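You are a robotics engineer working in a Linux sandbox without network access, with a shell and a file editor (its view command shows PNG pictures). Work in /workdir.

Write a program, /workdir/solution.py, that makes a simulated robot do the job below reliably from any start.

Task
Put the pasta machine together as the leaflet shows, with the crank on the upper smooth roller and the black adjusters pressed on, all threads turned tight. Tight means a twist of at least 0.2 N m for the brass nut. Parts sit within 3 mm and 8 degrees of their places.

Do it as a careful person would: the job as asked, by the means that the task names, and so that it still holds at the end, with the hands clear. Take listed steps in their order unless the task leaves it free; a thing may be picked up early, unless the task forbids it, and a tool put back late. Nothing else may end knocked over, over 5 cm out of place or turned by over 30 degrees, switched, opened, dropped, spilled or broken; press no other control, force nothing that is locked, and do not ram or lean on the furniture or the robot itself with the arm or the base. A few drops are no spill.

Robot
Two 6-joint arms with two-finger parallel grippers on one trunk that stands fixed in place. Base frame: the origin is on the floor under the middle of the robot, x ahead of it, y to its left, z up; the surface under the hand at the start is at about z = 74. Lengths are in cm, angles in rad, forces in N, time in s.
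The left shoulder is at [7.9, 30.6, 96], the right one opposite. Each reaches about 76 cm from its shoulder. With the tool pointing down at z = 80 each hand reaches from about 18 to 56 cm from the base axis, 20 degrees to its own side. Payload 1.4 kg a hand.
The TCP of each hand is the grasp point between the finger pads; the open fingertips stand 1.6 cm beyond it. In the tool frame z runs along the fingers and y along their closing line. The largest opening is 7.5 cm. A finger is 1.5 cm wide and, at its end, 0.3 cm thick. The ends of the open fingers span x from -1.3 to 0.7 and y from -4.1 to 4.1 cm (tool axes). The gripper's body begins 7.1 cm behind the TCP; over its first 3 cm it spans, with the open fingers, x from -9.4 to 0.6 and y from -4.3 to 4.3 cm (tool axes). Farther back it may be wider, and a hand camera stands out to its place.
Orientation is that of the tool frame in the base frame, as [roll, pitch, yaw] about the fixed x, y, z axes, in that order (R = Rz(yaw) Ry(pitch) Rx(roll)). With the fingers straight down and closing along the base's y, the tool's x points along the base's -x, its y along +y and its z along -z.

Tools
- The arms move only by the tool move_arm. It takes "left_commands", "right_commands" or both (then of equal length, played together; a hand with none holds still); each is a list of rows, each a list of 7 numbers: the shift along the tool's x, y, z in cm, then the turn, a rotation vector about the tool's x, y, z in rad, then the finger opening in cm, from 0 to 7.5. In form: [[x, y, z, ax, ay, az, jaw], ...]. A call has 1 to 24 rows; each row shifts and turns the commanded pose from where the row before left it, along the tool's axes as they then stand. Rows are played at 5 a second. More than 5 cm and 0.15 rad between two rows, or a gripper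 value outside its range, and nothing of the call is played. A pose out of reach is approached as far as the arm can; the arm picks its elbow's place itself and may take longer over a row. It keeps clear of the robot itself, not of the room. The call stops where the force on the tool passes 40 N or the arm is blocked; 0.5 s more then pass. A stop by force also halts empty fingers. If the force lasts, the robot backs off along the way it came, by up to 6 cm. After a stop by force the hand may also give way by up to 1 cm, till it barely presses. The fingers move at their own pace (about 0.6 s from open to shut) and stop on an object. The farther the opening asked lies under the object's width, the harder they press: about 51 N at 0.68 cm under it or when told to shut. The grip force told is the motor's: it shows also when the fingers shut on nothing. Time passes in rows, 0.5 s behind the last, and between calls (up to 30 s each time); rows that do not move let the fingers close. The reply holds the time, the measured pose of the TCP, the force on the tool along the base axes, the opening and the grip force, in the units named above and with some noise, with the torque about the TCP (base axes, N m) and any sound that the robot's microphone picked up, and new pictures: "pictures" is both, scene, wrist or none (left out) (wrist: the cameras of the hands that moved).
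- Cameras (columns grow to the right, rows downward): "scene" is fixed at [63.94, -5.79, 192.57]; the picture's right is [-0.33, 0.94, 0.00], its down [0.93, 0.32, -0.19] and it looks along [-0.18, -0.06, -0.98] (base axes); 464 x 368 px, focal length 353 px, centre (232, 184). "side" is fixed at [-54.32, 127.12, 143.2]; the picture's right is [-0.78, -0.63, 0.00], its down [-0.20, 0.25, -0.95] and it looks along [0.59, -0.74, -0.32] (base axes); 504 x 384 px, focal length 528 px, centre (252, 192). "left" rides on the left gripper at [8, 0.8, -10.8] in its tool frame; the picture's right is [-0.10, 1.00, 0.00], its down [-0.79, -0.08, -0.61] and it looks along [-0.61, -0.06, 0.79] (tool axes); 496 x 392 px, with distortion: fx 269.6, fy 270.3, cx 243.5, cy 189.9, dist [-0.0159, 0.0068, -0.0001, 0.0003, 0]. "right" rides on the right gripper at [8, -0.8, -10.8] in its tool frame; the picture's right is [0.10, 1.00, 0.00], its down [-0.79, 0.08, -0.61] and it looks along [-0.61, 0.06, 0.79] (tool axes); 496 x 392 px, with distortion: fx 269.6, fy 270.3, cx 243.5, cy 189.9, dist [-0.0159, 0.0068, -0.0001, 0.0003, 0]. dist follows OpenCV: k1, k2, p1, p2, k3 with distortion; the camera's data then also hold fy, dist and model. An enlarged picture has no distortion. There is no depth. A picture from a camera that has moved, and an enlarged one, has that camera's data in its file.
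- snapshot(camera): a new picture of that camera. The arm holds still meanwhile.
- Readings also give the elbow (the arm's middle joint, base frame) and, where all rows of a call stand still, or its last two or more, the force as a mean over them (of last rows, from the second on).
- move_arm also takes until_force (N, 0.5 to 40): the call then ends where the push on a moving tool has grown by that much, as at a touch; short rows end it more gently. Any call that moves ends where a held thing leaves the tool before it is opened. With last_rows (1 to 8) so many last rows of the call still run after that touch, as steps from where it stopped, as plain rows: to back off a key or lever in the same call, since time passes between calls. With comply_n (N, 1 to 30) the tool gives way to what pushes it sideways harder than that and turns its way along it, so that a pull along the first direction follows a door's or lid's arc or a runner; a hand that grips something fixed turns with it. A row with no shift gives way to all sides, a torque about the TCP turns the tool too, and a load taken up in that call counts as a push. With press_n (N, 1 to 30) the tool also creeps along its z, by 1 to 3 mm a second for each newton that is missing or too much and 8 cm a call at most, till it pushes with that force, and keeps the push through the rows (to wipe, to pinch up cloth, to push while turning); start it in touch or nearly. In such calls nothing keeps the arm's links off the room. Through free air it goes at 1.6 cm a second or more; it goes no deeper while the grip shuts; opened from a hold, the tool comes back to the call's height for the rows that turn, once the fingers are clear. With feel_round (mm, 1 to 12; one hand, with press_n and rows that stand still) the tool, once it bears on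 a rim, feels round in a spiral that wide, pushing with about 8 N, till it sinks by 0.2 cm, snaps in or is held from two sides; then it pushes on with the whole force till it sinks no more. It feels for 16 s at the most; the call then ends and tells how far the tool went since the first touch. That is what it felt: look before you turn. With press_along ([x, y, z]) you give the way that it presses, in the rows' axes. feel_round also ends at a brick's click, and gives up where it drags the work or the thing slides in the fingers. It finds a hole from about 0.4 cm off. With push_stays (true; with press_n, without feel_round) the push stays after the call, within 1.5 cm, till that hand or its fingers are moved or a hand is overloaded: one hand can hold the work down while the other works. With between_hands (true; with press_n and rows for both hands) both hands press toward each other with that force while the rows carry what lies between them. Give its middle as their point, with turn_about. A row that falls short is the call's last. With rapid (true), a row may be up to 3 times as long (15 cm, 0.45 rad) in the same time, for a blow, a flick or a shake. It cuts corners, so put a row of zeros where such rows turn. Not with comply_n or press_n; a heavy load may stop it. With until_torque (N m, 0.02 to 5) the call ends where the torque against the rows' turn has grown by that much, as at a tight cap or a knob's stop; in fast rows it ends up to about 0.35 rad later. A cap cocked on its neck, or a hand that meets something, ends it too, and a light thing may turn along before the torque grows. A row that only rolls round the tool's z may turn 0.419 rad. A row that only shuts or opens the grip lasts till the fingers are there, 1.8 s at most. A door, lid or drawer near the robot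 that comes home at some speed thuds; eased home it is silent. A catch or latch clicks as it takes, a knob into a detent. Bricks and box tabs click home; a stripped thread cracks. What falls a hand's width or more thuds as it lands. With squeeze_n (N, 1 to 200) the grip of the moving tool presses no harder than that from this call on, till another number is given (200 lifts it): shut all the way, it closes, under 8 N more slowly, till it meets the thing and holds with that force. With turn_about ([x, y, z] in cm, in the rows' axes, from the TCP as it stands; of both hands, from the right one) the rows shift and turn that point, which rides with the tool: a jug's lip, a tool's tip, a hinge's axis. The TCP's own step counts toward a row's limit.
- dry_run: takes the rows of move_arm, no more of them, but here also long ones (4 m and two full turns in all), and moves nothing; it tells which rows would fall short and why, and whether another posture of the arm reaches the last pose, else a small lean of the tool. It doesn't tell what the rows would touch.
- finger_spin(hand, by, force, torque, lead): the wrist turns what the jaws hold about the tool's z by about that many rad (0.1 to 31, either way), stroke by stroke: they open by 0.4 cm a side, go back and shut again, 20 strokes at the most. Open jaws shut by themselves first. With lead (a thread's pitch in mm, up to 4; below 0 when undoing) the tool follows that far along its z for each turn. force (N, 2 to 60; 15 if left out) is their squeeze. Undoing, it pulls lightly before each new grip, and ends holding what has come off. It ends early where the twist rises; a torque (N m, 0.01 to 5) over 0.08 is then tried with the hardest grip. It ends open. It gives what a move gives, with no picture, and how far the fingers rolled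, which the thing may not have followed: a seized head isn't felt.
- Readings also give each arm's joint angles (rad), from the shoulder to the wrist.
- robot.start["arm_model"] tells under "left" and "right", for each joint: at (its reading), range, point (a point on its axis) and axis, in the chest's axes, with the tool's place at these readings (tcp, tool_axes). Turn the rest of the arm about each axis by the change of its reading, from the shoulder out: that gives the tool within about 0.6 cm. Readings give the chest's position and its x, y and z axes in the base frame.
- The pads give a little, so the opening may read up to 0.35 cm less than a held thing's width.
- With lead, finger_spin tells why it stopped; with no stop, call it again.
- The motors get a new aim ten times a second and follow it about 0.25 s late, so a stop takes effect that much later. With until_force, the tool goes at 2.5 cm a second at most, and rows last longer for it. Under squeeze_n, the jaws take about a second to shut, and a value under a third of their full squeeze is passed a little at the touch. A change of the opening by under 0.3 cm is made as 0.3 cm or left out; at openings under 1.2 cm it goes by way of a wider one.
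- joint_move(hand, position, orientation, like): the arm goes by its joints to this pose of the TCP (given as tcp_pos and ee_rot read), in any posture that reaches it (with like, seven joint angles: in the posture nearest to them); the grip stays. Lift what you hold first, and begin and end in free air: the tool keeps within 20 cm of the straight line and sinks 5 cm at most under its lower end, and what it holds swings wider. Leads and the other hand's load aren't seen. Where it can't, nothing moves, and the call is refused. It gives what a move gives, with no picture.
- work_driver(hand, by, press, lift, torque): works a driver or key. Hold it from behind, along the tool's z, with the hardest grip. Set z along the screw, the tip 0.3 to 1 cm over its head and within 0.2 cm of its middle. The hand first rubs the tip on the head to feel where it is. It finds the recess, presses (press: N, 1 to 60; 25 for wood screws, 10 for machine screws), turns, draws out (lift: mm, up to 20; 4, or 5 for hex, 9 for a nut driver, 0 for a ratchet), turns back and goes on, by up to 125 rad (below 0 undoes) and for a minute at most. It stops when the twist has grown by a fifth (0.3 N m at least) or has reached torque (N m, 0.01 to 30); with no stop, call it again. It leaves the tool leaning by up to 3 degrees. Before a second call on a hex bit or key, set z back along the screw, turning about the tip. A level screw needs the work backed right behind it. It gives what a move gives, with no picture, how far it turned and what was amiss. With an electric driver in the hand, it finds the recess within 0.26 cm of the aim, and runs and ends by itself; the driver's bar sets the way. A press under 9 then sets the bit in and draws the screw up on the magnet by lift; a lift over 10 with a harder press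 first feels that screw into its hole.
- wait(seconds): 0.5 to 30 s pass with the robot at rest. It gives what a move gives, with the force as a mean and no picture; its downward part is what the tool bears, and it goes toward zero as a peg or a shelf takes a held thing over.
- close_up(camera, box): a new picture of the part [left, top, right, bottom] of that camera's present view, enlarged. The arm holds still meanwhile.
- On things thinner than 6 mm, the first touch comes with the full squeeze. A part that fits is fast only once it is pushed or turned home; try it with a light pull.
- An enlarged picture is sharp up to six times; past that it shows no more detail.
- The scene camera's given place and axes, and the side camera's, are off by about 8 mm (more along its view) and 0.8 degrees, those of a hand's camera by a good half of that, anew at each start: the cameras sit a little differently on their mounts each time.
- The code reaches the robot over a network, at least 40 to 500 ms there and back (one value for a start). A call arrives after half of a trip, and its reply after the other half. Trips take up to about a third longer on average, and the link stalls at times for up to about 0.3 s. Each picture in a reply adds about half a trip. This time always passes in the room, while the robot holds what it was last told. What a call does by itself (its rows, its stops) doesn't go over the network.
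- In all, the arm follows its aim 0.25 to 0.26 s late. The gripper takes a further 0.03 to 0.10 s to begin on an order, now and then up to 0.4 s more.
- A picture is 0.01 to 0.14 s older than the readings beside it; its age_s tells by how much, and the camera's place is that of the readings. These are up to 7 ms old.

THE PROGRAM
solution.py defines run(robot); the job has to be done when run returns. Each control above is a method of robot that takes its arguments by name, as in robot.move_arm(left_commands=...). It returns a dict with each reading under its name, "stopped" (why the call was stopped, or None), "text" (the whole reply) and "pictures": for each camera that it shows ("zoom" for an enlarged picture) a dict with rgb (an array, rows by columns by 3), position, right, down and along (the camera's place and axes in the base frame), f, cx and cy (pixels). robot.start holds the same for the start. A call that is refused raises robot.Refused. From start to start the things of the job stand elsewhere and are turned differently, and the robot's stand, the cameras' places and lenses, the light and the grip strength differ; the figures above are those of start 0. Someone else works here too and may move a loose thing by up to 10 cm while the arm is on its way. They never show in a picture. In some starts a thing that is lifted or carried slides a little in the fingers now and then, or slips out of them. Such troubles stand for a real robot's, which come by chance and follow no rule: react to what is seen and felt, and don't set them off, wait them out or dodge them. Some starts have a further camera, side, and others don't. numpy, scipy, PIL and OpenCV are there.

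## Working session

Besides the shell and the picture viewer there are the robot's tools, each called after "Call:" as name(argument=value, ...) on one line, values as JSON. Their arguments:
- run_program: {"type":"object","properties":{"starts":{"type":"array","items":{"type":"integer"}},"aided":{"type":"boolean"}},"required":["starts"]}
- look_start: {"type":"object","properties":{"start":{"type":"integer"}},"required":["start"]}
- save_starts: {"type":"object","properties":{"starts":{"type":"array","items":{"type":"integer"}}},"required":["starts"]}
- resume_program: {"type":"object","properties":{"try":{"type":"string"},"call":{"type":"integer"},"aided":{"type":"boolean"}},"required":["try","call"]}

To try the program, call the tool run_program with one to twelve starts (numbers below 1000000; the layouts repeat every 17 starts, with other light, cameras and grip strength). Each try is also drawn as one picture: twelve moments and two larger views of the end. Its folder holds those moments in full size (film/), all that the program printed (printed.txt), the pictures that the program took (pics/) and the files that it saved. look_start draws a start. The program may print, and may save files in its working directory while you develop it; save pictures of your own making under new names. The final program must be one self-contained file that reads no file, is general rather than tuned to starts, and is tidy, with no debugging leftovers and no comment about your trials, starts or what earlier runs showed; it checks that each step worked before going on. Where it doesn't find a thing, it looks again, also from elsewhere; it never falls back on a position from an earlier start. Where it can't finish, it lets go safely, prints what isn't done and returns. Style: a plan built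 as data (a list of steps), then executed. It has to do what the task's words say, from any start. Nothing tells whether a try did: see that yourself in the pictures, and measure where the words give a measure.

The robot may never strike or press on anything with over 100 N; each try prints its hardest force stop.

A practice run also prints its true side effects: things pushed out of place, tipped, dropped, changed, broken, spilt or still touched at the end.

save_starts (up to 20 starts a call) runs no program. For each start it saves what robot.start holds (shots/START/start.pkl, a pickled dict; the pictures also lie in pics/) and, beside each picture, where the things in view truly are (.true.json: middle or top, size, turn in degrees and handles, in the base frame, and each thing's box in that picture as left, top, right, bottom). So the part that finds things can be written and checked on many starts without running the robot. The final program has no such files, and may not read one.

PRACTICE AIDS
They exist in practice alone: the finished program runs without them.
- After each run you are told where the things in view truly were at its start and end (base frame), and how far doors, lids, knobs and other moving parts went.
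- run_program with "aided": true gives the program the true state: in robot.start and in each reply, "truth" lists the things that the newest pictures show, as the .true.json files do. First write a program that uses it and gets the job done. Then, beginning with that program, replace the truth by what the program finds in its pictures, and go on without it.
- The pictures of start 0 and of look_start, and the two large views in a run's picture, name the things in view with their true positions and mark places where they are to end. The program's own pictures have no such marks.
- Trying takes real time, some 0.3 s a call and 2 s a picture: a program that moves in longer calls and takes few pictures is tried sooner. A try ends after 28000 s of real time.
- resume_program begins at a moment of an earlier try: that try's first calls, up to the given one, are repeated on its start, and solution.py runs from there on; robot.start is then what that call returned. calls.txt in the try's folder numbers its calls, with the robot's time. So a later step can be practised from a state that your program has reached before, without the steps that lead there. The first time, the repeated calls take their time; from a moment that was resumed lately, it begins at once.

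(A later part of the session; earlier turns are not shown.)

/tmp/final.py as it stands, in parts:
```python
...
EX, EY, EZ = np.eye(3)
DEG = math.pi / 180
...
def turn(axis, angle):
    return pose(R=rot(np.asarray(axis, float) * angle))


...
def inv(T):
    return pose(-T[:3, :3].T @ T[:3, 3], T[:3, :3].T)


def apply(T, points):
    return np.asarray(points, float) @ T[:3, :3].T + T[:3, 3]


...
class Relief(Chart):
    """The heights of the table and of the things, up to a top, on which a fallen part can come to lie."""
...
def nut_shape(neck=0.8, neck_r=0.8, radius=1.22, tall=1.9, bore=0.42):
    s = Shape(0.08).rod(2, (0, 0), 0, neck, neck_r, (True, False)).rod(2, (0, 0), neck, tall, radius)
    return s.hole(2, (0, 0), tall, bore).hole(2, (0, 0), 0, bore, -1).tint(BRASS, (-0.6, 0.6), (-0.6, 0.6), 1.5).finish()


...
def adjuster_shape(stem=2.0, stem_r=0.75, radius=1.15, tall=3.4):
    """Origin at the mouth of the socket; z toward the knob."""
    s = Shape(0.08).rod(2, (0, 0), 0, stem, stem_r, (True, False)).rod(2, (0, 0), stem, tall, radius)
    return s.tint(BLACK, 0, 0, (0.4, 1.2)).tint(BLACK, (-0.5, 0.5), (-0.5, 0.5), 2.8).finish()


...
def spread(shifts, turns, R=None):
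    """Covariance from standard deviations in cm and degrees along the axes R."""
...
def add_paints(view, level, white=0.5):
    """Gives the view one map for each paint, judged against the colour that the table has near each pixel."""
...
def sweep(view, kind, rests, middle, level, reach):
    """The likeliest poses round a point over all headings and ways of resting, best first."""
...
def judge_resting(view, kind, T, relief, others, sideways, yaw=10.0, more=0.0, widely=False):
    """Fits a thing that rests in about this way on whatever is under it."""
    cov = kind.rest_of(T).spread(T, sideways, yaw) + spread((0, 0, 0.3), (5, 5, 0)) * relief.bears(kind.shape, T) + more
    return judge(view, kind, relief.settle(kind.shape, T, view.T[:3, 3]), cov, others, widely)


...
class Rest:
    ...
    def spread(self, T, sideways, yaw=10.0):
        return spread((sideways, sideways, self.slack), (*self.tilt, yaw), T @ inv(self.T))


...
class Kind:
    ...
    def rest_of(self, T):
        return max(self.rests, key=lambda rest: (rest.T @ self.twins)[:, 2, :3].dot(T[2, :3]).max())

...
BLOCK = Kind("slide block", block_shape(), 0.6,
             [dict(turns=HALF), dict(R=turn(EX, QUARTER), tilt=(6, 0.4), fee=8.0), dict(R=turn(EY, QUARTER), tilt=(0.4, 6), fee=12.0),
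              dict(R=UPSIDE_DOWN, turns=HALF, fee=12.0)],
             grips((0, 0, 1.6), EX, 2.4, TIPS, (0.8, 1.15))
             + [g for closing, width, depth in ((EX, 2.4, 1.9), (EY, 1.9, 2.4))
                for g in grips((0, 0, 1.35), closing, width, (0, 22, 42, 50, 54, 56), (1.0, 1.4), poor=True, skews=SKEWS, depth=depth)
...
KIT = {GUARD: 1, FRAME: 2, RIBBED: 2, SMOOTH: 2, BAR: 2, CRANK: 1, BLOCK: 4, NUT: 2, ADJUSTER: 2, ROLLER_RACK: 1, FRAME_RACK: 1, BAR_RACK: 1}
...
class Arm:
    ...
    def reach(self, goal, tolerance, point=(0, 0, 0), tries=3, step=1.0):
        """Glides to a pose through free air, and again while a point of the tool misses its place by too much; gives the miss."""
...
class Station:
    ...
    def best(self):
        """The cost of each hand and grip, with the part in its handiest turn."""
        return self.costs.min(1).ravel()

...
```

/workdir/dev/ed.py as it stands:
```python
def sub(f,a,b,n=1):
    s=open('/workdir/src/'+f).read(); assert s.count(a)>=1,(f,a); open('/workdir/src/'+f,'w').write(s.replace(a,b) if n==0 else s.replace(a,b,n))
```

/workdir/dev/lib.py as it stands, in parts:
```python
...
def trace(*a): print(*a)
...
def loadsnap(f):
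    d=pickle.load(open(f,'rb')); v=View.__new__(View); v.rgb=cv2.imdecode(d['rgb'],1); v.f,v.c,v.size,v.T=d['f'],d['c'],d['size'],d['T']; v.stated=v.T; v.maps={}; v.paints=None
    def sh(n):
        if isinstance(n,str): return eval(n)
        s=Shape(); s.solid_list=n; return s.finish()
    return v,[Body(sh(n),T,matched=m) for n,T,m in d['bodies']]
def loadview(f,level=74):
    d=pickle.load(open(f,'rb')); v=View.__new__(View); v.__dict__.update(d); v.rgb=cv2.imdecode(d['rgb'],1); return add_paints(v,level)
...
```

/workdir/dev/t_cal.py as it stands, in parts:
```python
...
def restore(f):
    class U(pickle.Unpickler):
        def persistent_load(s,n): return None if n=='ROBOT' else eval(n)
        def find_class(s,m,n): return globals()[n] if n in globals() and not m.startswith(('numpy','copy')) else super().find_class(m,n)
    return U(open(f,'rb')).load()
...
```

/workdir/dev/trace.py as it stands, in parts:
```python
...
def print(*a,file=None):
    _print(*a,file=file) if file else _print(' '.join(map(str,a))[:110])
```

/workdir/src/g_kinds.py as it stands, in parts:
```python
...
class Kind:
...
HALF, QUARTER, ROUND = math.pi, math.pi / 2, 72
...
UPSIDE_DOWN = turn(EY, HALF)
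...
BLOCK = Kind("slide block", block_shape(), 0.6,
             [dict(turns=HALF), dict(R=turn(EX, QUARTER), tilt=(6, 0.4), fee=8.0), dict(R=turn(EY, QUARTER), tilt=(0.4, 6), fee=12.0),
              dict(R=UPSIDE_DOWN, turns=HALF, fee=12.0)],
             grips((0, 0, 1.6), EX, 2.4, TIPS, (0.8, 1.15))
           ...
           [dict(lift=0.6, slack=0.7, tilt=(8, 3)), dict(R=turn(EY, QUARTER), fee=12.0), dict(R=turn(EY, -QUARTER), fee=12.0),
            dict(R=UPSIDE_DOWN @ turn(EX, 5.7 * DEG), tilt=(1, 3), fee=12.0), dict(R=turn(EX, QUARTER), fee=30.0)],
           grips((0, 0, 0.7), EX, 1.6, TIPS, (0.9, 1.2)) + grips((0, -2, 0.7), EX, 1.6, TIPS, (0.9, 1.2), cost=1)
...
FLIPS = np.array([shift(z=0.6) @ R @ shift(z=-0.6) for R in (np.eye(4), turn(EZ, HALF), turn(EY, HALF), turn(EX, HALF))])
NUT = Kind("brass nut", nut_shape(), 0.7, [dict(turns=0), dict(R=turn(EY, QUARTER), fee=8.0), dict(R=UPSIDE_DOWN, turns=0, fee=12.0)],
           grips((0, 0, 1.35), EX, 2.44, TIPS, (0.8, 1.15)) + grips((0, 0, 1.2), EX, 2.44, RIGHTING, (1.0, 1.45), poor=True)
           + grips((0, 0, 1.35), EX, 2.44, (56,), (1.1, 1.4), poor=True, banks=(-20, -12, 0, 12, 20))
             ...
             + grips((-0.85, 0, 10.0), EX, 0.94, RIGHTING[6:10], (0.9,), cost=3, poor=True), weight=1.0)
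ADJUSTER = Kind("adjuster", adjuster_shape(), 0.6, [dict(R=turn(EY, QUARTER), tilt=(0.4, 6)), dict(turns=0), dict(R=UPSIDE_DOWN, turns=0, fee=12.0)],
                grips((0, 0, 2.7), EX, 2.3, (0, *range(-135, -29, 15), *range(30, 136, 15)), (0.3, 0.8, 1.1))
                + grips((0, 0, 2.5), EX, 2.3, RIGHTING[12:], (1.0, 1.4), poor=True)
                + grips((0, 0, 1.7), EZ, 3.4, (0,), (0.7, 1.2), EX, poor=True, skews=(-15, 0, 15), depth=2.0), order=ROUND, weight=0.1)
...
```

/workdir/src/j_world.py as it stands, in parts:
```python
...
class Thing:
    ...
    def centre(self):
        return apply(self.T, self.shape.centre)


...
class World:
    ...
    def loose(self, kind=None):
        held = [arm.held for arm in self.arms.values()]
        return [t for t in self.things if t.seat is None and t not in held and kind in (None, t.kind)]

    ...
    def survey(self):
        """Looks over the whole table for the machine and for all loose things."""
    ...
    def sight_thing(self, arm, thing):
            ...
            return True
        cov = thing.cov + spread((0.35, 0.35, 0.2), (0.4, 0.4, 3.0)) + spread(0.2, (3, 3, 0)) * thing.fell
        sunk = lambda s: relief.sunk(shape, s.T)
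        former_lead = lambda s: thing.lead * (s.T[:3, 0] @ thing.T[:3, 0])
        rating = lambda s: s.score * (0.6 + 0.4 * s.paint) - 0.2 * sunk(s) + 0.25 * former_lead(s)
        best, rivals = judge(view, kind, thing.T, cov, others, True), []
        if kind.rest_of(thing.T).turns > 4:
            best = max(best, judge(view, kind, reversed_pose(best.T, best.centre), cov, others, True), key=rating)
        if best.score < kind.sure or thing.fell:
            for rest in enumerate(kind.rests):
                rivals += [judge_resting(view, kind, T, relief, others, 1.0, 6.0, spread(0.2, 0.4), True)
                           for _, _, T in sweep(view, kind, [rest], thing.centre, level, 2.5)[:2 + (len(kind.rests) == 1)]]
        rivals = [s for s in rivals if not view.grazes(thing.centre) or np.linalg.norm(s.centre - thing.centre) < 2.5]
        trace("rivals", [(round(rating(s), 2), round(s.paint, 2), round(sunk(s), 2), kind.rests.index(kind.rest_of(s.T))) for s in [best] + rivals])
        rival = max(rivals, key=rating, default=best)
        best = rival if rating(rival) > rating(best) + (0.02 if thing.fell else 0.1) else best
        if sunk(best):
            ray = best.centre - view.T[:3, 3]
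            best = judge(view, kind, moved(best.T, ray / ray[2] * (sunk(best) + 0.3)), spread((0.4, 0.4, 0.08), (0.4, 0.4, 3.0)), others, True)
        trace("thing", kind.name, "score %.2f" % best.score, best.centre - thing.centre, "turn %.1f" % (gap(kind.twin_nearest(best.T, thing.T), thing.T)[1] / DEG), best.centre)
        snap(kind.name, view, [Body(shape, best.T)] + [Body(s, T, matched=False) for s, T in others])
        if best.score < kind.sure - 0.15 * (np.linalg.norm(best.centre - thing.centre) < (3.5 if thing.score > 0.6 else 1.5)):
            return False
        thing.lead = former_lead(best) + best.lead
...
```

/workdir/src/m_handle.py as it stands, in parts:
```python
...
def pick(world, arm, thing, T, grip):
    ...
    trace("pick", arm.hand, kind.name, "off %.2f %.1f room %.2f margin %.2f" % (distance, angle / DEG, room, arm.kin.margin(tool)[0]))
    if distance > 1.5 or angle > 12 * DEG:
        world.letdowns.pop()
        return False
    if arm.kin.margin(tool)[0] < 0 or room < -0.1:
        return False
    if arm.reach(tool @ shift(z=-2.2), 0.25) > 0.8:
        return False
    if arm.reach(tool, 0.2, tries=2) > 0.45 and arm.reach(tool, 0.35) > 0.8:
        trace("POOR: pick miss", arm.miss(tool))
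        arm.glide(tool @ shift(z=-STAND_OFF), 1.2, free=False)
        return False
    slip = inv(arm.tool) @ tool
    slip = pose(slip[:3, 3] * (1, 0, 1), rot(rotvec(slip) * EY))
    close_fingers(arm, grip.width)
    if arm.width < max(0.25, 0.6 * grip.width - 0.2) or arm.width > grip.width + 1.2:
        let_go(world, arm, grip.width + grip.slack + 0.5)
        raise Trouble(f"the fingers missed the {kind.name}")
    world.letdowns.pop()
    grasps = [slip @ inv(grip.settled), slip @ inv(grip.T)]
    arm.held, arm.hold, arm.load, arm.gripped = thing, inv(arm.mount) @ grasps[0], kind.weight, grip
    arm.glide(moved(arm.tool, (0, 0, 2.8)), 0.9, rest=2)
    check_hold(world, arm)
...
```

```bash
cd /workdir/dev; python3 - <<'E'
from ed import sub
sub('g_kinds.py','''             [dict(turns=HALF), dict(R=turn(EX, QUARTER), tilt=(6, 0.4), fee=8.0), dict(R=turn(EY, QUARTER), tilt=(0.4, 6), fee=12.0),
              dict(R=UPSIDE_DOWN, turns=HALF, fee=12.0)],''','''             [dict(turns=HALF), dict(R=UPSIDE_DOWN, turns=HALF, fee=12.0)]
             + [dict(R=turn(EX, a * DEG), tilt=(3, 0.4), fee=8.0) for a in (90, 71)] + [dict(R=turn(EY, a * DEG), tilt=(0.4, 3), fee=12.0) for a in (90, 64)],''')
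sub('g_kinds.py','dict(R=UPSIDE_DOWN @ turn(EX, 5.7 * DEG), tilt=(1, 3), fee=12.0)','dict(R=UPSIDE_DOWN @ turn(EX, -5.7 * DEG), tilt=(1, 3), fee=12.0)')
sub('g_kinds.py','''NUT = Kind("brass nut", nut_shape(), 0.7, [dict(turns=0), dict(R=turn(EY, QUARTER), fee=8.0), dict(R=UPSIDE_DOWN, turns=0, fee=12.0)],''',
'''NUT = Kind("brass nut", nut_shape(), 0.7,
           [dict(turns=0), dict(R=UPSIDE_DOWN, turns=0, fee=12.0)] + [dict(R=turn(EY, a * DEG), tilt=(0.4, 3), fee=8.0) for a in (90, 62)],''')
sub('g_kinds.py','''ADJUSTER = Kind("adjuster", adjuster_shape(), 0.6, [dict(R=turn(EY, QUARTER), tilt=(0.4, 6)), dict(turns=0), dict(R=UPSIDE_DOWN, turns=0, fee=12.0)],''',
'''ADJUSTER = Kind("adjuster", adjuster_shape(), 0.6,
                [dict(R=turn(EY, QUARTER), tilt=(0.4, 6)), dict(turns=0), dict(R=UPSIDE_DOWN, turns=0, fee=12.0),
                 dict(R=turn(EY, 79 * DEG), tilt=(0.4, 3), fee=4.0)],''')
sub('m_handle.py','arm.reach(tool, 0.2, tries=2) > 0.45 and arm.reach(tool, 0.35) > 0.8:','arm.reach(tool, 0.2, tries=2) > 0.45 and arm.reach(tool, 0.4, tries=4) > 0.55:')
sub('m_handle.py','''    slip = inv(arm.tool) @ tool
''','''    slip = inv(arm.tool) @ tool
    trace("closing", slip[:3, 3])
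''')
E
cat ../src/f_find.py; cat t_rest.py; cat t_sv.py | head -30; cat lib.py; grep -n "rests" ../src/*.py | grep -v "^../src/g_\|^../src/f_" | cut -c1-200
```

```text
# ---------------------------------------------------------------- finding things by paint and edges

def stitch(whole, tiles):
    """One large picture from enlarged tiles, each brought to the brightness of the whole."""
    zoom = tiles[0]["f"] / whole["f"]
    size = tuple(int(n * zoom) for n in whole["rgb"].shape[1::-1])
    cx, cy = whole["cx"] * zoom, whole["cy"] * zoom
    grow = np.array([[zoom, 0, (zoom - 1) / 2], [0, zoom, (zoom - 1) / 2]])
    coarse = cv2.warpAffine(whole["rgb"], grow, size, flags=cv2.INTER_CUBIC)
    out = coarse.copy()
    for tile in tiles:
        place = np.array([[1, 0, cx - tile["cx"]], [0, 1, cy - tile["cy"]]])
        under = cv2.warpAffine(coarse, place, tile["rgb"].shape[1::-1], flags=cv2.WARP_INVERSE_MAP)
        gain = np.median((under[::4, ::4] + 1.0) / (tile["rgb"][::4, ::4] + 1.0), axis=(0, 1))
        cv2.warpAffine(np.clip(tile["rgb"] * gain, 0, 255).astype(np.uint8), place, size, out, cv2.INTER_LINEAR, cv2.BORDER_TRANSPARENT)
    return dict(tiles[0], rgb=out, cx=cx, cy=cy)


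def add_paints(view, level, white=0.5):
    """Gives the view one map for each paint, judged against the colour that the table has near each pixel."""
    shrink = max(2.0, view.size[0] / 200)
    small = np.log(cv2.resize(view.rgb, None, fx=1 / shrink, fy=1 / shrink, interpolation=cv2.INTER_AREA).astype(np.float32) + 4)
    hue = small[..., ::2] - small[..., 1:2]
    green = hue[(hue.max(2) < -0.03) & (hue.sum(2) < -0.18) & (small[..., 1] > 3.2)]
    typical = np.median(green, 0) if len(green) > 50 else np.array([-0.2, -0.16])
    weight = cv2.erode((np.linalg.norm(hue - typical, axis=2) < 0.11).astype(np.float32), np.ones((3, 3)))
    sigma = min(40.0, 4.5 * view.scale(view.on_level(view.size / 2, level)) / shrink)
    for _ in range(2):
        overall = (small * weight[..., None]).sum((0, 1)) / max(weight.sum(), 1)
        field = cv2.GaussianBlur((small - overall) * weight[..., None], (0, 0), sigma)
        field = overall + field / (cv2.GaussianBlur(weight, (0, 0), sigma)[..., None] + 1e-3)
        rest = small - field
        weight = ((np.linalg.norm(rest[..., ::2] - rest[..., 1:2], axis=2) < 0.1) & (np.abs(rest[..., 1]) < 0.3)).astype(np.float32)
    field = cv2.resize(field.astype(np.float32), tuple(view.size))
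    r, g, b = (np.log(cv2.GaussianBlur(view.rgb[..., k].astype(np.float32), (0, 0), 1.0) + 4) - field[..., k] for k in range(3))
    white = np.minimum(white, 0.55 * (math.log(244) - field.mean(2)))
    light, red, blue = (r + g + b) / 3, r - g, b - g
    rise = lambda x, low, high: np.clip((x - low) / (high - low), 0, 1)
    near = lambda x, y, radius: rise(np.hypot(red - x, blue - y), 1.5 * radius, 0.7 * radius)
    neutral, glare = near(0.2, 0.16, 0.13), rise(view.rgb.min(2).astype(np.float32), 235, 250)
    view.paints = np.zeros((7, *light.shape), np.uint8)
    view.paints[TABLE] = 255 * near(0, 0, 0.1)
    view.paints[STEEL] = 255 * np.maximum(neutral * rise(light, -0.25, 0.15), glare)
    view.paints[WHITE] = 255 * np.maximum(neutral * rise(light, white - 0.15, white + 0.15), glare)
    view.paints[BLACK] = 255 * near(0.2, 0.18, 0.16) * rise(light, 0.05, -0.3)
    brass = rise(red, 0.1, 0.2) * rise(red, 0.7, 0.55) * rise(blue, -0.05, -0.2)
    dazzling = rise(view.rgb[..., 1].astype(np.float32), 215, 235) * rise(cv2.blur(brass, (2 * round(sigma * shrink / 4) + 1,) * 2), 0.03, 0.07)
    view.paints[BRASS] = 255 * np.maximum(brass, dazzling)
    view.paints[RED] = 255 * rise(red, 0.55, 0.72)
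    view.paints[WOOD] = 255 * near(0.42, 0.04, 0.14)
    return view


def likeness(view):
    return cv2.resize(view.tones, (464, 368), interpolation=cv2.INTER_AREA)


def changes(view, earlier):
    """The pixels at which a fixed camera's view differs from an earlier likeness."""
    difference = likeness(view) - earlier
    marked = np.linalg.norm(difference - np.median(difference, (0, 1)), axis=2) > 0.13
    return cv2.resize(cv2.dilate(marked.astype(np.uint8), np.ones((5, 5))), tuple(view.size)) > 0


def paint_match(view, shape, T, shifts=((0, 0),), blockers=None):
    """Share of the shape's spots that show their paint, for each pixel shift."""
    points, paints = apply(T, shape.spots), shape.paints
    weights = 1 / np.sqrt(np.bincount(paints)[paints])
    whole = weights.sum()
    if blockers is not None:
        shown = ~blockers.hidden(view.T[:3, 3], points) & view.inside(view.project(points), 0)
        points, paints, weights = points[shown], paints[shown], weights[shown]
    x, y = np.moveaxis(np.clip(np.round(view.project(points)[:, None] + shifts), 0, view.size - 1).astype(int), 2, 0)
    return weights @ view.paints[paints[:, None], y, x] / 255 / max(weights.sum(), 0.5 * whole)


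class Sighting:
    """A pose at which a picture seems to show a thing of some kind; lead is what speaks for this end over the other."""

    def __init__(self, kind, T, cov, score, paint=1.0, lead=0.0):
        self.kind, self.T, self.cov, self.score, self.paint, self.lead = kind, T, cov, score, paint, lead
        self.centre = apply(T, kind.shape.centre)


def reversed_pose(T, centre):
    return nudge(T, np.array([0, 0, 0, 0, 0, math.pi]), centre)


def locate(view, shape, T, cov, centre, others, widely=True):
    """The best fit of one shape among others that may hide it, given a prior round T."""
    hiding, bodies = [Body(s, P, matched=False) for s, P in others], []
    for start in [T] + (scatter(view, shape, T, cov, centre, others) if widely else []):
        body = Body(shape, Unknown(T, cov, centre))
        body.where.T = start
        fit([(view, None)], [body] + hiding, (9, 6, 4, 3, 2) if start is T else (5, 4, 3, 2))
        bodies.append(body)
    return max(bodies, key=lambda body: body.support - 0.003 * body.where.strain)


def gear_evidence(view, T, others):
    """How far a picture speaks for a roller's black gear being at the end where this pose has it."""
    blockers, evidence = Solids(others + [(SPINDLE, T)]), 0.0
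    for sign in (1, -1):
        points = apply(T, GEAR * sign)
        shown = ~blockers.hidden(view.T[:3, 3], points) & view.inside(view.project(points), 0)
        evidence += sign * np.mean(shown * (view.marks(view.paints[BLACK], points) / 255 - 0.4))
    return evidence


def judge(view, kind, T, cov, others, widely=False):
    """Fits one thing into a view, starting at T, and rates how well edges and paint agree.

    From close by, clear edges make up for paint, and in a low view paint tells nothing: the sides mirror the table."""
    shape = kind.shape
    middle = apply(T, shape.centre)
    part = view.crop(middle, 1.4 * shape.radius + 1.5 + 1.5 * widely, max(14.0 + 12 * widely, 90 / shape.radius))
    near = [(s, P) for s, P in others if np.linalg.norm(apply(P, s.centre) - middle) < s.radius + shape.radius + 12]
    body = locate(part, shape, T, cov, middle, near, widely)
    paint = paint_match(part, shape, body.T, blockers=Solids(near))[0]
    if widely:
        paint = float(np.clip(5 * (body.support - 0.65) + 5 * view.grazes(middle), paint, 1))
    shown = body.seen / max(1, len(part.visible(shape, body.T, Solids([(shape, body.T)]))))
    score = body.support * min(1.0, 0.2 + 0.35 * widely + paint) * min(1.0, 0.5 + shown) - 0.002 * body.where.strain
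    lead = gear_evidence(part, body.T, near) if kind in (RIBBED, SMOOTH) else 0.0
    return Sighting(kind, body.T, body.where.cov, score + 0.3 * lead * paint, paint, lead)


def pin_evidence(view, T, others):
    """For each of the four flips in which a top bar fills the same space, how far a picture speaks for its pin being there."""
    evidence = []
    for P in T @ FLIPS:
        middle = apply(P, PIN.centre)
        part, pin = view.crop(middle, 1.6, 45.0), Body(PIN, Unknown(P, spread(0.05, 0.3), middle))
        whole = len(part.visible(PIN, P, Solids([(PIN, P)]), border=-1000))
        fit([(part, None)], [pin] + [Body(s, Q, matched=False) for s, Q in [(BAR.shape, P)] + others], (4, 3, 2))
        evidence.append((pin.support - 0.27) * min(1.0, pin.seen / max(whole, 1)))
    return np.array(evidence)


def sweep(view, kind, rests, middle, level, reach):
    """The likeliest poses round a point over all headings and ways of resting, best first."""
    shape = kind.shape
    part = view.crop(middle, shape.radius * 1.2 + reach, max(3.0, min(12.0, 40 / shape.radius)))
    scale, found = part.scale(middle), []
    blur = 3 if shape.radius * scale > 30 else 2
    for number, rest in rests:
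        count = max(1, round(rest.turns * min(10.0, shape.radius * scale / (1.4 * blur))))
        for yaw in np.arange(count) * rest.turns / count:
            T = turn(EZ, yaw) @ rest.T
            centre = apply(T, shape.centre) + (0, 0, level)
            T = moved(T, part.on_level(part.project(middle), centre[2]) - centre + (0, 0, level))
            edges = shape.contour(apply(inv(T), part.T[:3, 3]))
            edges = edges[np.linspace(0, len(edges) - 1, 90).astype(int)]
            shifts, score = part.slide(*part.normals(apply(T, edges[:, :3]), edges[:, 3:] @ T[:3, :3].T), int(reach * scale) + blur, blur)
            score = score * (0.2 + paint_match(part, shape, T, shifts))
            k = score.argmax()
            step = part.on_level(part.project(middle) + shifts[k], centre[2]) - part.on_level(part.project(middle), centre[2])
            found.append((score[k], number, yaw, moved(T, step)))
    found.sort(key=lambda item: -item[0])
    kept = []
    for item in found:
        if all(item[1] != other[1] or abs(wrap(item[2] - other[2])) > 0.4 for other in kept) and item[0] > 0.75 * found[0][0]:
            kept.append(item)
    return [(score, number, T) for score, number, _, T in kept]


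def taken_up(view, placed):
    """The pixels that known things fill; where the base has changed its looks, something may lie on it."""
    return view.mask((s, T) for s, T in placed if s is not BASE.shape) | view.mask((s, T) for s, T in placed if s is BASE.shape) & ~view.changed


def judge_resting(view, kind, T, relief, others, sideways, yaw=10.0, more=0.0, widely=False):
    """Fits a thing that rests in about this way on whatever is under it."""
    cov = kind.rest_of(T).spread(T, sideways, yaw) + spread((0, 0, 0.3), (5, 5, 0)) * relief.bears(kind.shape, T) + more
    return judge(view, kind, relief.settle(kind.shape, T, view.T[:3, 3]), cov, others, widely)


def aloft(view, sighting, relief, others):
    """A sighting of a long part, or one of it lying across tall things if that fits as well."""
    shape, ray = sighting.kind.shape, sighting.centre - view.T[:3, 3]
    for height, top in ((9.5, 10.2), (12.0, 12.5)):
        upper, T = Relief(relief.level, relief.placed, top), moved(sighting.T, ray / ray[2] * (relief.level + height + 1 - sighting.centre[2]))
        if shape.radius > 3 and np.mean(upper.under(shape, T)[1] > relief.level + height - 1.5) > 0.08:
            rival = judge_resting(view, sighting.kind, T, upper, others, 1.5)
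            if rival.score > sighting.score - 0.03:
                return rival
    return sighting


def erase(view, placed):
    """Takes the paints of known things out of a view, so that nothing else is made of them."""
    for shape, T in placed:
        covered = cv2.dilate(taken_up(view, [(shape, T)]).astype(np.uint8), np.ones((3, 3))) > 0
        for paint in {*shape.paints, *([WHITE] if STEEL in shape.paints else [])}:
            view.paints[paint][covered] = 0


def search(view, kind, relief, others, wanted, allowed, on_table, every_rest=False):
    """Up to `wanted` sightings of a kind among the pixels that `allowed` marks."""
    shape, level, view = kind.shape, relief.level, copy.copy(view)
    view.paints = view.paints.copy()
    shrink = max(1.0, view.scale(view.on_level(view.size / 2, level)) / 5)
    small = lambda image: cv2.resize(image, None, fx=1 / shrink, fy=1 / shrink, interpolation=cv2.INTER_AREA)
    grown = lambda mask: cv2.dilate(small(mask.astype(np.uint8) * 255), np.ones((3, 3))) > 0
    paint = small(view.paints[shape.paints[0]]) / 255 * small(allowed.astype(np.uint8))
    solid = [(s, T) for s, T in others if WOOD not in s.paints[:1]]
    paint[grown(taken_up(view, solid))] = 0
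    rests = list(enumerate(kind.rests if every_rest else kind.rests[:1]))
    found = []
    for _ in range(2 * wanted + 14):
        density = cv2.GaussianBlur(paint, (0, 0), 4 * kind.girth)
        y, x = np.unravel_index(density.argmax(), density.shape)
        if density[y, x] < 0.22 or sum(s.score > 0.7 for s in found) >= wanted:
            break
        middle = view.on_level((np.array([x, y]) + 0.5) * shrink, level + apply(kind.rests[0].T, shape.centre)[2])
        around = others + [(shape, s.T) for s in found if s.score > 0.6]
        guesses = [g for g in sweep(view, kind, rests, middle, level, max(1.2, 0.85 * shape.radius))[:2 + len(rests)] if g[0] > 0.3]
        tries = [judge_resting(view, kind, T, relief, around, 1.5) for _, _, T in guesses]
        for sighting, (rough, _, _) in zip(tries, guesses):
            sighting.score = max(sighting.score, min(0.55, 0.7 * rough) * (sighting.paint > 0.4))
        best = max(tries, key=lambda s: s.score, default=None)
        if best is not None and kind.rest_of(best.T).turns > 4:
            best = max(best, judge_resting(view, kind, reversed_pose(best.T, best.centre), relief, around, 1.0), key=lambda s: s.score)
        if best is not None and relief.placed:
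            best = aloft(view, best, relief, around)
        cv2.circle(paint, (int(x), int(y)), round(5 * max(1.5, 0.4 * shape.radius)), 0, -1)
        if best is not None and best.score > 0.4 and on_table(best.centre) and view.marks(allowed, apply(best.T, shape.spots)).mean() > 0.3:
            found.append(best)
            if best.score > 0.6:
                paint[grown(view.mask([(shape, best.T)]))] = 0
            if best.score > 0.68:
                erase(view, [(shape, best.T)])
    kept = []
    for sighting in sorted(found, key=lambda s: -s.score):
        taken = Solids(solid + [(shape, s.T) for s in kept])
        if np.mean(taken.distance(apply(sighting.T, shape.spots)) < 0) < 0.3:
            kept.append(sighting)
    return kept[:wanted]
from t_plan import *
def test(kind,L=0):
    seat=[s for s in SEATS if s.kind is kind][0]
    for n,rest in enumerate(kind.rests):
        res=[]; t0=time.time()
        for xy,yaw in (((36,-22),0.3),((40,20),2.0),((52,24),4.0),((35,-30),5.2)):
            w=true_world(L); w.calibration.machine=pose((42,0,74),rot(EZ*QUARTER)); w.things=[]
            for s in SEATS[:SEATS.index(seat)]:
                t=Thing(Sighting(s.kind,np.eye(4),None,1)); t.seat=s.T; w.things.append(t)
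            th=Thing(Sighting(kind,moved(turn(EZ,yaw)@rest.down,(*xy,74)),spread(.1,1),1)); w.things.append(th)
            ch=plan_move(w,th,seat.stations(w,th))
            res.append('-' if ch is None else '>'.join('%d:%.0f/%.0f'%(kind.rests.index(kind.rest_of(a.choice(c)[1])),*[math.degrees(math.acos(-(s.choice(c)[1]@s.choice(c)[2].T)[2,2])) for s in (a,b)]) for a,c,b in ch))
        print(kind.name,n,res,'%.1fs'%((time.time()-t0)/4),flush=True)
for k in sys.argv[1:]: test(globals()[k])
from lib import *
cv2.setNumThreads(1)
LOG=[]
def trace(*a): LOG.append(a)
def replay(run,k=0):
    """re-runs the k-th survey of a run from the first checkpoint's world"""
    f=sorted(glob.glob(f'/workdir/runs/{run}/state_*.pkl'),key=lambda f:int(f.split('_')[-1][:-4]))[0]
    w=restore(None,f); v=loadview(views(run)[k]); w.overview=lambda: v; w.things=[]; w.outline=None; w.has_machine=False; w.calibration=Calibration(74.); w.refuted=[]; w.fallen=set()
    for a in w.arms.values(): a.calibration=w.calibration
    w.survey(); return w,v
def report(w,s):
    tr=truth(s); line='%d'%s
    for k,n in KIT.items():
        f=w.loose(k); line+=' |'+k.name.split()[-1][:3]+(' MISS' if len(f)<n else '')
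        for x in f:
            c=[t for t in tr if k.name in t['name']]; line+=' %02d'%(100*x.score)
            if c and k is not NUT:
                t=min(c,key=lambda t:np.linalg.norm(t['centre']-x.centre)); e=np.linalg.norm(t['centre']-x.centre); a=wrap((heading(x.T)-t['yaw']*DEG)*2*math.pi/k.rests[0].turns)*k.rests[0].turns/2/math.pi/DEG
                if (e>2.5 or abs(a)>6): line+='(%.1f,%.0f)'%(e,a)
    return line
if len(sys.argv)>1:
    for r in sys.argv[1:]:
        t0=time.time(); w,v=replay(r); print(report(w,int(r.split('start')[1])),'%.0fs'%(time.time()-t0))
import glob,pickle,json,sys,os
for _f in sorted(glob.glob(os.environ.get('SRC','/workdir/src')+'/*.py')):
    exec(compile(open(_f).read(),_f,'exec'),globals())
np.set_printoptions(precision=3,suppress=True,linewidth=170)
from mont import mont
from PIL import Image
def start(s): return pickle.load(open(f'/workdir/shots/{s}/start.pkl','rb'))
def truth(s):
    T={}
    for f in glob.glob(f'/workdir/shots/{s%17}/pics/*.true.json'):
        for t in json.load(open(f))['things']: T[(t['name'],tuple(t['centre']))]=t
    return [T[k] for k in sorted(T)]
def loadpic(f):
    d=json.load(open(f[:-4]+'.json')); d['rgb']=np.array(Image.open(f).convert('RGB')); return d
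def overlay(v,bodies,scale=2,crop=None,gain=1.0):
    im=cv2.resize(np.clip(v.rgb*float(gain),0,255).astype(np.uint8),None,fx=scale,fy=scale,interpolation=cv2.INTER_CUBIC)
    bl=Solids((b.shape,b.T) for b in bodies)
    for b in bodies:
        if not b.matched: continue
        e=v.visible(b.shape,b.T,bl,most=3000)
        for p in (v.project(apply(b.T,e[:,:3]))+.5)*scale-.5:
            cv2.circle(im,(int(p[0]*8),int(p[1]*8)),8,(0,255,255),-1,cv2.LINE_AA,3)
    return im
def rectify(v,T,xr,yr,ppc=40,gain=1.0,grid=1):
    """plane z=0 of T; x to the right, y up"""
    xs=np.arange(xr[0],xr[1],1/ppc); ys=np.arange(yr[1],yr[0],-1/ppc)
    P=np.stack([*np.meshgrid(xs,ys),np.zeros((len(ys),len(xs)))],-1)
    im=cv2.remap(np.clip(v.rgb*float(gain),0,255).astype(np.uint8),v.project(apply(T,P)).astype(np.float32),None,cv2.INTER_CUBIC)
    o=im.copy()
    for x in np.arange(math.ceil(xr[0]),xr[1],grid):
        u=int(round((x-xr[0])*ppc)); cv2.line(o,(u,0),(u,im.shape[0]),(0,255,255),1); cv2.putText(im,'%g'%x,(u+2,12),0,.4,(255,255,0))
    for y in np.arange(math.ceil(yr[0]),yr[1],grid):
        u=int(round((yr[1]-y)*ppc)); cv2.line(o,(0,u),(im.shape[1],u),(0,255,255),1); cv2.putText(im,'%g'%y,(2,u-2),0,.4,(255,255,0))
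    return cv2.addWeighted(im,.75,o,.25,0)
def save(im,f='/tmp/a.png'): Image.fromarray(im).save(f)
import inspect
from scipy.spatial import cKDTree
pz=lambda x,y,z,a: pose((x,y,z),rot(EZ*a*DEG))
def coarse(v,bodies,reach=130,blur=5,rolls=(-4,-2,0,2,4),depths=(-1.5,0,1.5),top=5,sd=(1,3)):
    T0=v.T; c=[]; bl=Solids((b.shape,b.T) for b in bodies)
    for ro in rolls:
        for dz in depths:
            v.T=T0@pose((0,0,dz),rot(EZ*ro*DEG)); P=[];N=[]
            for b in bodies:
                e=v.visible(b.shape,b.T,bl,150); p,n=v.normals(apply(b.T,e[:,:3]),e[:,3:]@b.T[:3,:3].T); P.append(p);N.append(n)
            sh,sc=v.slide(np.vstack(P),np.vstack(N),reach,blur); k=sc.argmax(); m=np.vstack(P).mean(0)
            a,b_=unit(v.rays(m)),unit(v.rays(m+sh[k])); c.append((sc[k],nudge(v.T,np.r_[0,0,0,np.cross(b_,a)])))
    best=None
    for s,T in sorted(c,key=lambda x:-x[0])[:top]:
        v.T=T; cam=Unknown(T0,spread(*sd)); cam.T=T; fit([(v,cam)],bodies,(12,8,6,4,3,3,2)); su=np.mean([b.support for b in bodies])
        if best is None or su>best[0]: best=(su,cam)
    v.T=best[1].T; return best
def dimfit(make,items,free=None,fixed=(),iters=8,sd=0.3,init={},**kw):
    """items: (view,cam,T)"""
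    th={k:p.default for k,p in inspect.signature(make).parameters.items() if isinstance(p.default,float)}; th.update(init)
    free=[k for k in (free or th) if k not in fixed]; th0=dict(th)
    for it in range(iters):
        S=make(**th,**kw); SS=[make(**{**th,k:th[k]+1e-4},**kw) for k in free]; n=len(free); N=n+6*len(items)
        H=np.zeros((N,N)); g=np.zeros(N); H[:n,:n]=np.eye(n)/sd**2; g[:n]=-np.array([th[k]-th0[k] for k in free])/sd**2
        reach=[10,8,8,6,5,4,3,3,3,3,3,3][it]
        for i,(v,cam,T) in enumerate(items):
            b=Body(S,T); e=v.visible(S,T,Solids([(S,T)]),2000); eye=apply(inv(T),v.T[:3,3])
            r,c,J=edge_rows(v,cam,b,e,reach,[cam]); px,nr=v.normals(apply(T,e[:,:3]),e[:,3:]@T[:3,:3].T)
            A=np.zeros((len(e),N)); A[:,n+6*i:n+6*i+6]=J
            for j,S2 in enumerate(SS):
                c2=S2.contour(eye); d,ix=cKDTree(c2).query(e); A[:,j]=((v.project(apply(T,c2[ix,:3]))-px)*nr).sum(1)/1e-4*(d<1e-3)
            w=c/(1+(r/(reach*.5))**2)**2/4; H+=A.T@(A*w[:,None]); g+=A.T@(w*r); s=slice(n+6*i,n+6*i+6); H[s,s]+=cam.info; g[s]-=cam.info@cam.offset
        st=np.linalg.solve(H,g); cov=np.linalg.inv(H)
        for j,k in enumerate(free): th[k]+=st[j]
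        for i,(v,cam,T) in enumerate(items): cam.T=nudge(cam.T,st[n+6*i:n+6*i+6],cam.pivot); v.T=cam.T
    print(make.__name__,', '.join('%s=%.2f(%.0f)'%(k,th[k],100*cov[j,j]**.5) for j,k in enumerate(free)))
    return make(**th,**kw)
def true_pose(t):
    """part origin pose from a truth entry (tilt ignored)"""
    T=pz(*t['centre'],t['yaw']); n=t['name']
    if 'base' in n: return T@shift(1.8,0,-6.6)
    if 'roller' in n: return T@shift(-.55)
    return T@shift(0,0,-t['size'][2]/2)
def trace(*a): print(*a)
def record(*a): pass
def recs(d,kind=None):
    out=[]
    with open(d+'/rec.pkl','rb') as f:
        while True:
            try: out.append(pickle.load(f))
            except Exception: break
    return [r[1:] for r in out if r[0]==kind] if kind else out
def restore(robot,f):
    class U(pickle.Unpickler):
        def persistent_load(s,n): return robot if n=='ROBOT' else eval(n)
    return U(open(f,'rb')).load()
def checkpoint(*a): pass
def sview(s,paints=True):
    pic,tl=pickle.load(open(glob.glob(f'/workdir/runs/01[12]_start{s}/tiles.pkl')[0],'rb'))
    v=View(stitch(pic,[z for _,z in tl]),pickle.load(open(f'/workdir/dev/data/cam{s}.pkl','rb')))
    return add_paints(v,74) if paints else v
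def snap(*a): pass
def record_view(*a): pass
def loadsnap(f):
    d=pickle.load(open(f,'rb')); v=View.__new__(View); v.rgb=cv2.imdecode(d['rgb'],1); v.f,v.c,v.size,v.T=d['f'],d['c'],d['size'],d['T']; v.stated=v.T; v.maps={}; v.paints=None
    def sh(n):
        if isinstance(n,str): return eval(n)
        s=Shape(); s.solid_list=n; return s.finish()
    return v,[Body(sh(n),T,matched=m) for n,T,m in d['bodies']]
def loadview(f,level=74):
    d=pickle.load(open(f,'rb')); v=View.__new__(View); v.__dict__.update(d); v.rgb=cv2.imdecode(d['rgb'],1); return add_paints(v,level)
def views(run): return sorted(glob.glob(f'/workdir/runs/{run}/view_*.pkl'),key=lambda f:int(f.split('_')[-1][:-4]))
../src/c_tground.py:42:        """The pose, about the same for this eye, in which a shape rests on what is under it."""
../src/j_world.py:211:        for every_rest in (False, True)[:len(kind.rests) + (kind in self.fallen)]:
../src/j_world.py:320:            for rest in enumerate(kind.rests):
../src/j_world.py:322:                           for _, _, T in sweep(view, kind, [rest], thing.centre, level, 2.5)[:2 + (len(kind.rests) == 1)]]
../src/j_world.py:324:        trace("rivals", [(round(rating(s), 2), round(s.paint, 2), round(sunk(s), 2), kind.rests.index(kind.rest_of(s.T))) for s in [best] + rivals])
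../src/l_plan.py:116:    usual = [rest for k, rest in enumerate(thing.kind.rests) if not (k and rest.fee)]
../src/l_plan.py:117:    for rest in usual if thing.kind.rest_of(thing.T) in usual else thing.kind.rests:
../src/m_seat.py:120:        """A part that rests on a gate is at a known height; seen from above, that tells its distance from the camera."""
../src/m_seat.py:209:        """A part that has sunk lower than it rests on a gate, and meets no force, is held up only by its sideways strain."""
```

```bash
cd /workdir/dev; python3 - <<'E'
from ed import sub
sub('j_world.py','''        if best.score < kind.sure or thing.fell:
''','''        wobbly = thing.fell or shape.radius < 2.5 and kind.rest_of(thing.T).fee > 0
        if best.score < kind.sure or wobbly:
''')
sub('j_world.py','(0.02 if thing.fell else 0.1)','(0.02 if wobbly else 0.1)')
E
cat > t_lean.py <<'E'
from t_cal import *
import time
def again(run,c,name,state):
    w=restore(f'../runs/{run}/state_{state}.pkl'); v,bodies=loadsnap(f'../runs/{run}/ov/{c:04d}_{name}.pkl'); add_paints(v,w.level,white=.1)
    kind=next(k for k in KIT if k.shape is bodies[0].shape); others=[(b.shape,b.T) for b in bodies[1:]]; centre=apply(bodies[0].T,kind.shape.centre); relief=Relief(w.level); t0=time.time(); out=[]
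    for rest in enumerate(kind.rests):
        for _,_,T in sweep(v,kind,[rest],centre,w.level,2.5)[:2]:
            s=judge_resting(v,kind,T,relief,others,1.0,6.0,spread(.2,.4),True); out.append((round(s.score,2),rest[0],kind.rests.index(kind.rest_of(s.T))))
    print(c,sorted(out)[::-1][:6],'%.1fs'%(time.time()-t0))
for c in (357,416,482,484,505,507): again('054_start108',c,'slide_block',434)
for c in (383,523):
    w=restore('../runs/054_start108/state_%d.pkl'%(434 if c>434 else 353)); v=loadview(f'../runs/054_start108/view_{c}.pkl',w.level); w.overview=lambda:v
    for a in w.arms.values(): a.solids=lambda:[]
    t0=time.time(); w.survey(); print(c,[(t.centre.round(1),round(t.score,2),BLOCK.rests.index(BLOCK.rest_of(t.T))) for t in w.loose(BLOCK)],time.time()-t0)
E
python3 t_lean.py; python3 t_rest.py BLOCK NUT ADJUSTER BAR
```

```text
357 [(np.float64(0.9), 0, 0), (np.float64(0.6), 3, 3), (np.float64(0.47), 2, 2), (np.float64(0.41), 4, 4), (np.float64(0.32), 5, 5), (np.float64(0.3), 4, 4)] 1.3s
416 [(np.float64(0.93), 0, 0), (np.float64(0.66), 2, 2), (np.float64(0.63), 3, 3), (np.float64(0.38), 5, 5), (np.float64(0.38), 4, 4), (np.float64(0.35), 4, 4)] 1.3s
482 [(np.float64(0.74), 5, 5), (np.float64(0.56), 4, 4), (np.float64(0.53), 0, 0), (np.float64(0.5), 2, 2), (np.float64(0.47), 1, 1), (np.float64(0.46), 3, 3)] 1.7s
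484 [(np.float64(0.67), 5, 5), (np.float64(0.55), 4, 4), (np.float64(0.55), 0, 0), (np.float64(0.48), 2, 2), (np.float64(0.44), 3, 3), (np.float64(0.4), 1, 1)] 1.5s
505 [(np.float64(0.6), 5, 5), (np.float64(0.49), 4, 4), (np.float64(0.41), 1, 1), (np.float64(0.38), 0, 0), (np.float64(0.35), 2, 2), (np.float64(0.32), 2, 2)] 2.0s
507 [(np.float64(0.62), 5, 5), (np.float64(0.43), 3, 3), (np.float64(0.42), 4, 4), (np.float64(0.42), 1, 1), (np.float64(0.41), 2, 2), (np.float64(0.37), 4, 4)] 2.2s
383 [(array([57.4, 43.1, 75.1]), np.float64(0.83), 0), (array([62.9, 37.8, 75.1]), np.float64(0.48), 0)] 3.544466257095337
523 [(array([ 37.1, -10.7,  75.2]), np.float64(0.66), 5)] 2.2610385417938232
slide block 0 ['0:11/11', '0:33/33', '0:33/33', '0:11/11'] 0.3s
slide block 1 ['1:52/38>2:40/50', '1:52/38>2:40/50', '1:52/38>2:40/50', '1:52/38>4:36/54>0:11/11'] 5.1s
slide block 2 ['2:40/50', '2:0/19>3:38/33', '2:48/42>0:33/33', '2:36/56>0:11/11'] 6.4s
slide block 3 ['3:38/33', '3:21/50', '3:38/33>0:33/33', '3:29/42>0:11/11'] 2.1s
slide block 4 ['4:0/26>5:14/50>0:11/11', '4:36/55>0:11/11', '4:20/6>5:14/50>0:11/11', '4:36/54>0:11/11'] 15.6s
slide block 5 ['5:14/50>0:11/11', '5:26/38>0:33/33', '5:26/38>0:33/33', '5:22/42>0:11/11'] 12.0s
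brass nut 0 ['0:0/0', '0:42/42>0:0/0', '0:42/42>0:0/0', '0:0/0'] 2.6s
brass nut 1 ['1:52/38>2:40/50>0:0/0', '1:52/38>2:40/50>0:0/0', '1:52/38>2:40/50>0:0/0', '1:52/38>2:40/50>0:0/0'] 9.1s
brass nut 2 ['2:0/28>3:12/50>0:0/0', '2:40/50>0:0/0', '2:20/8>3:12/50>0:0/0', '2:40/50>0:0/0'] 11.3s
brass nut 3 ['3:12/50>0:0/0', '3:40/22>0:0/0', '3:15/50>0:0/0', '3:20/42>0:0/0'] 3.8s
adjuster 0 ['0:0/0>0:45/45>1:0/0', '0:30/60>1:0/0', '0:0/0>0:45/45>1:0/0', '0:30/60>1:0/0'] 3.6s
adjuster 1 ['1:0/0', '1:45/45>1:0/0', '1:45/45>1:0/0', '1:0/0'] 0.9s
adjuster 2 ['2:52/38>0:30/60>1:0/0', '2:52/38>0:30/60>1:0/0', '2:52/38>0:30/60>1:0/0', '2:52/38>0:30/60>1:0/0'] 9.0s
adjuster 3 ['3:19/60>1:0/0', '3:34/45>1:0/0', '3:4/15>0:45/45>1:0/0', '3:34/45>1:0/0'] 2.8s
top bar 0 ['0:11/11', '0:22/22', '0:50/50>0:11/11', '0:0/0>0:11/11'] 0.7s
top bar 1 ['1:0/0>1:52/38>0:11/11', '1:38/52>0:11/11', '1:0/0>1:52/38>0:11/11', '1:38/52>0:11/11'] 2.0s
top bar 2 ['2:0/0>2:38/52>0:11/11', '2:0/0>2:38/52>0:11/11', '2:11/11>2:38/52>0:11/11', '2:38/52>0:11/11'] 2.3s
top bar 3 ['3:32/52>4:57/33', '3:46/38>4:57/33', '3:26/26>3:14/70>4:57/33', '3:14/70>4:57/33'] 1.5s
top bar 4 ['4:57/33', '4:0/0>4:57/33', '4:90/45>0:11/11', '4:80/42>0:11/11'] 1.8s
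```

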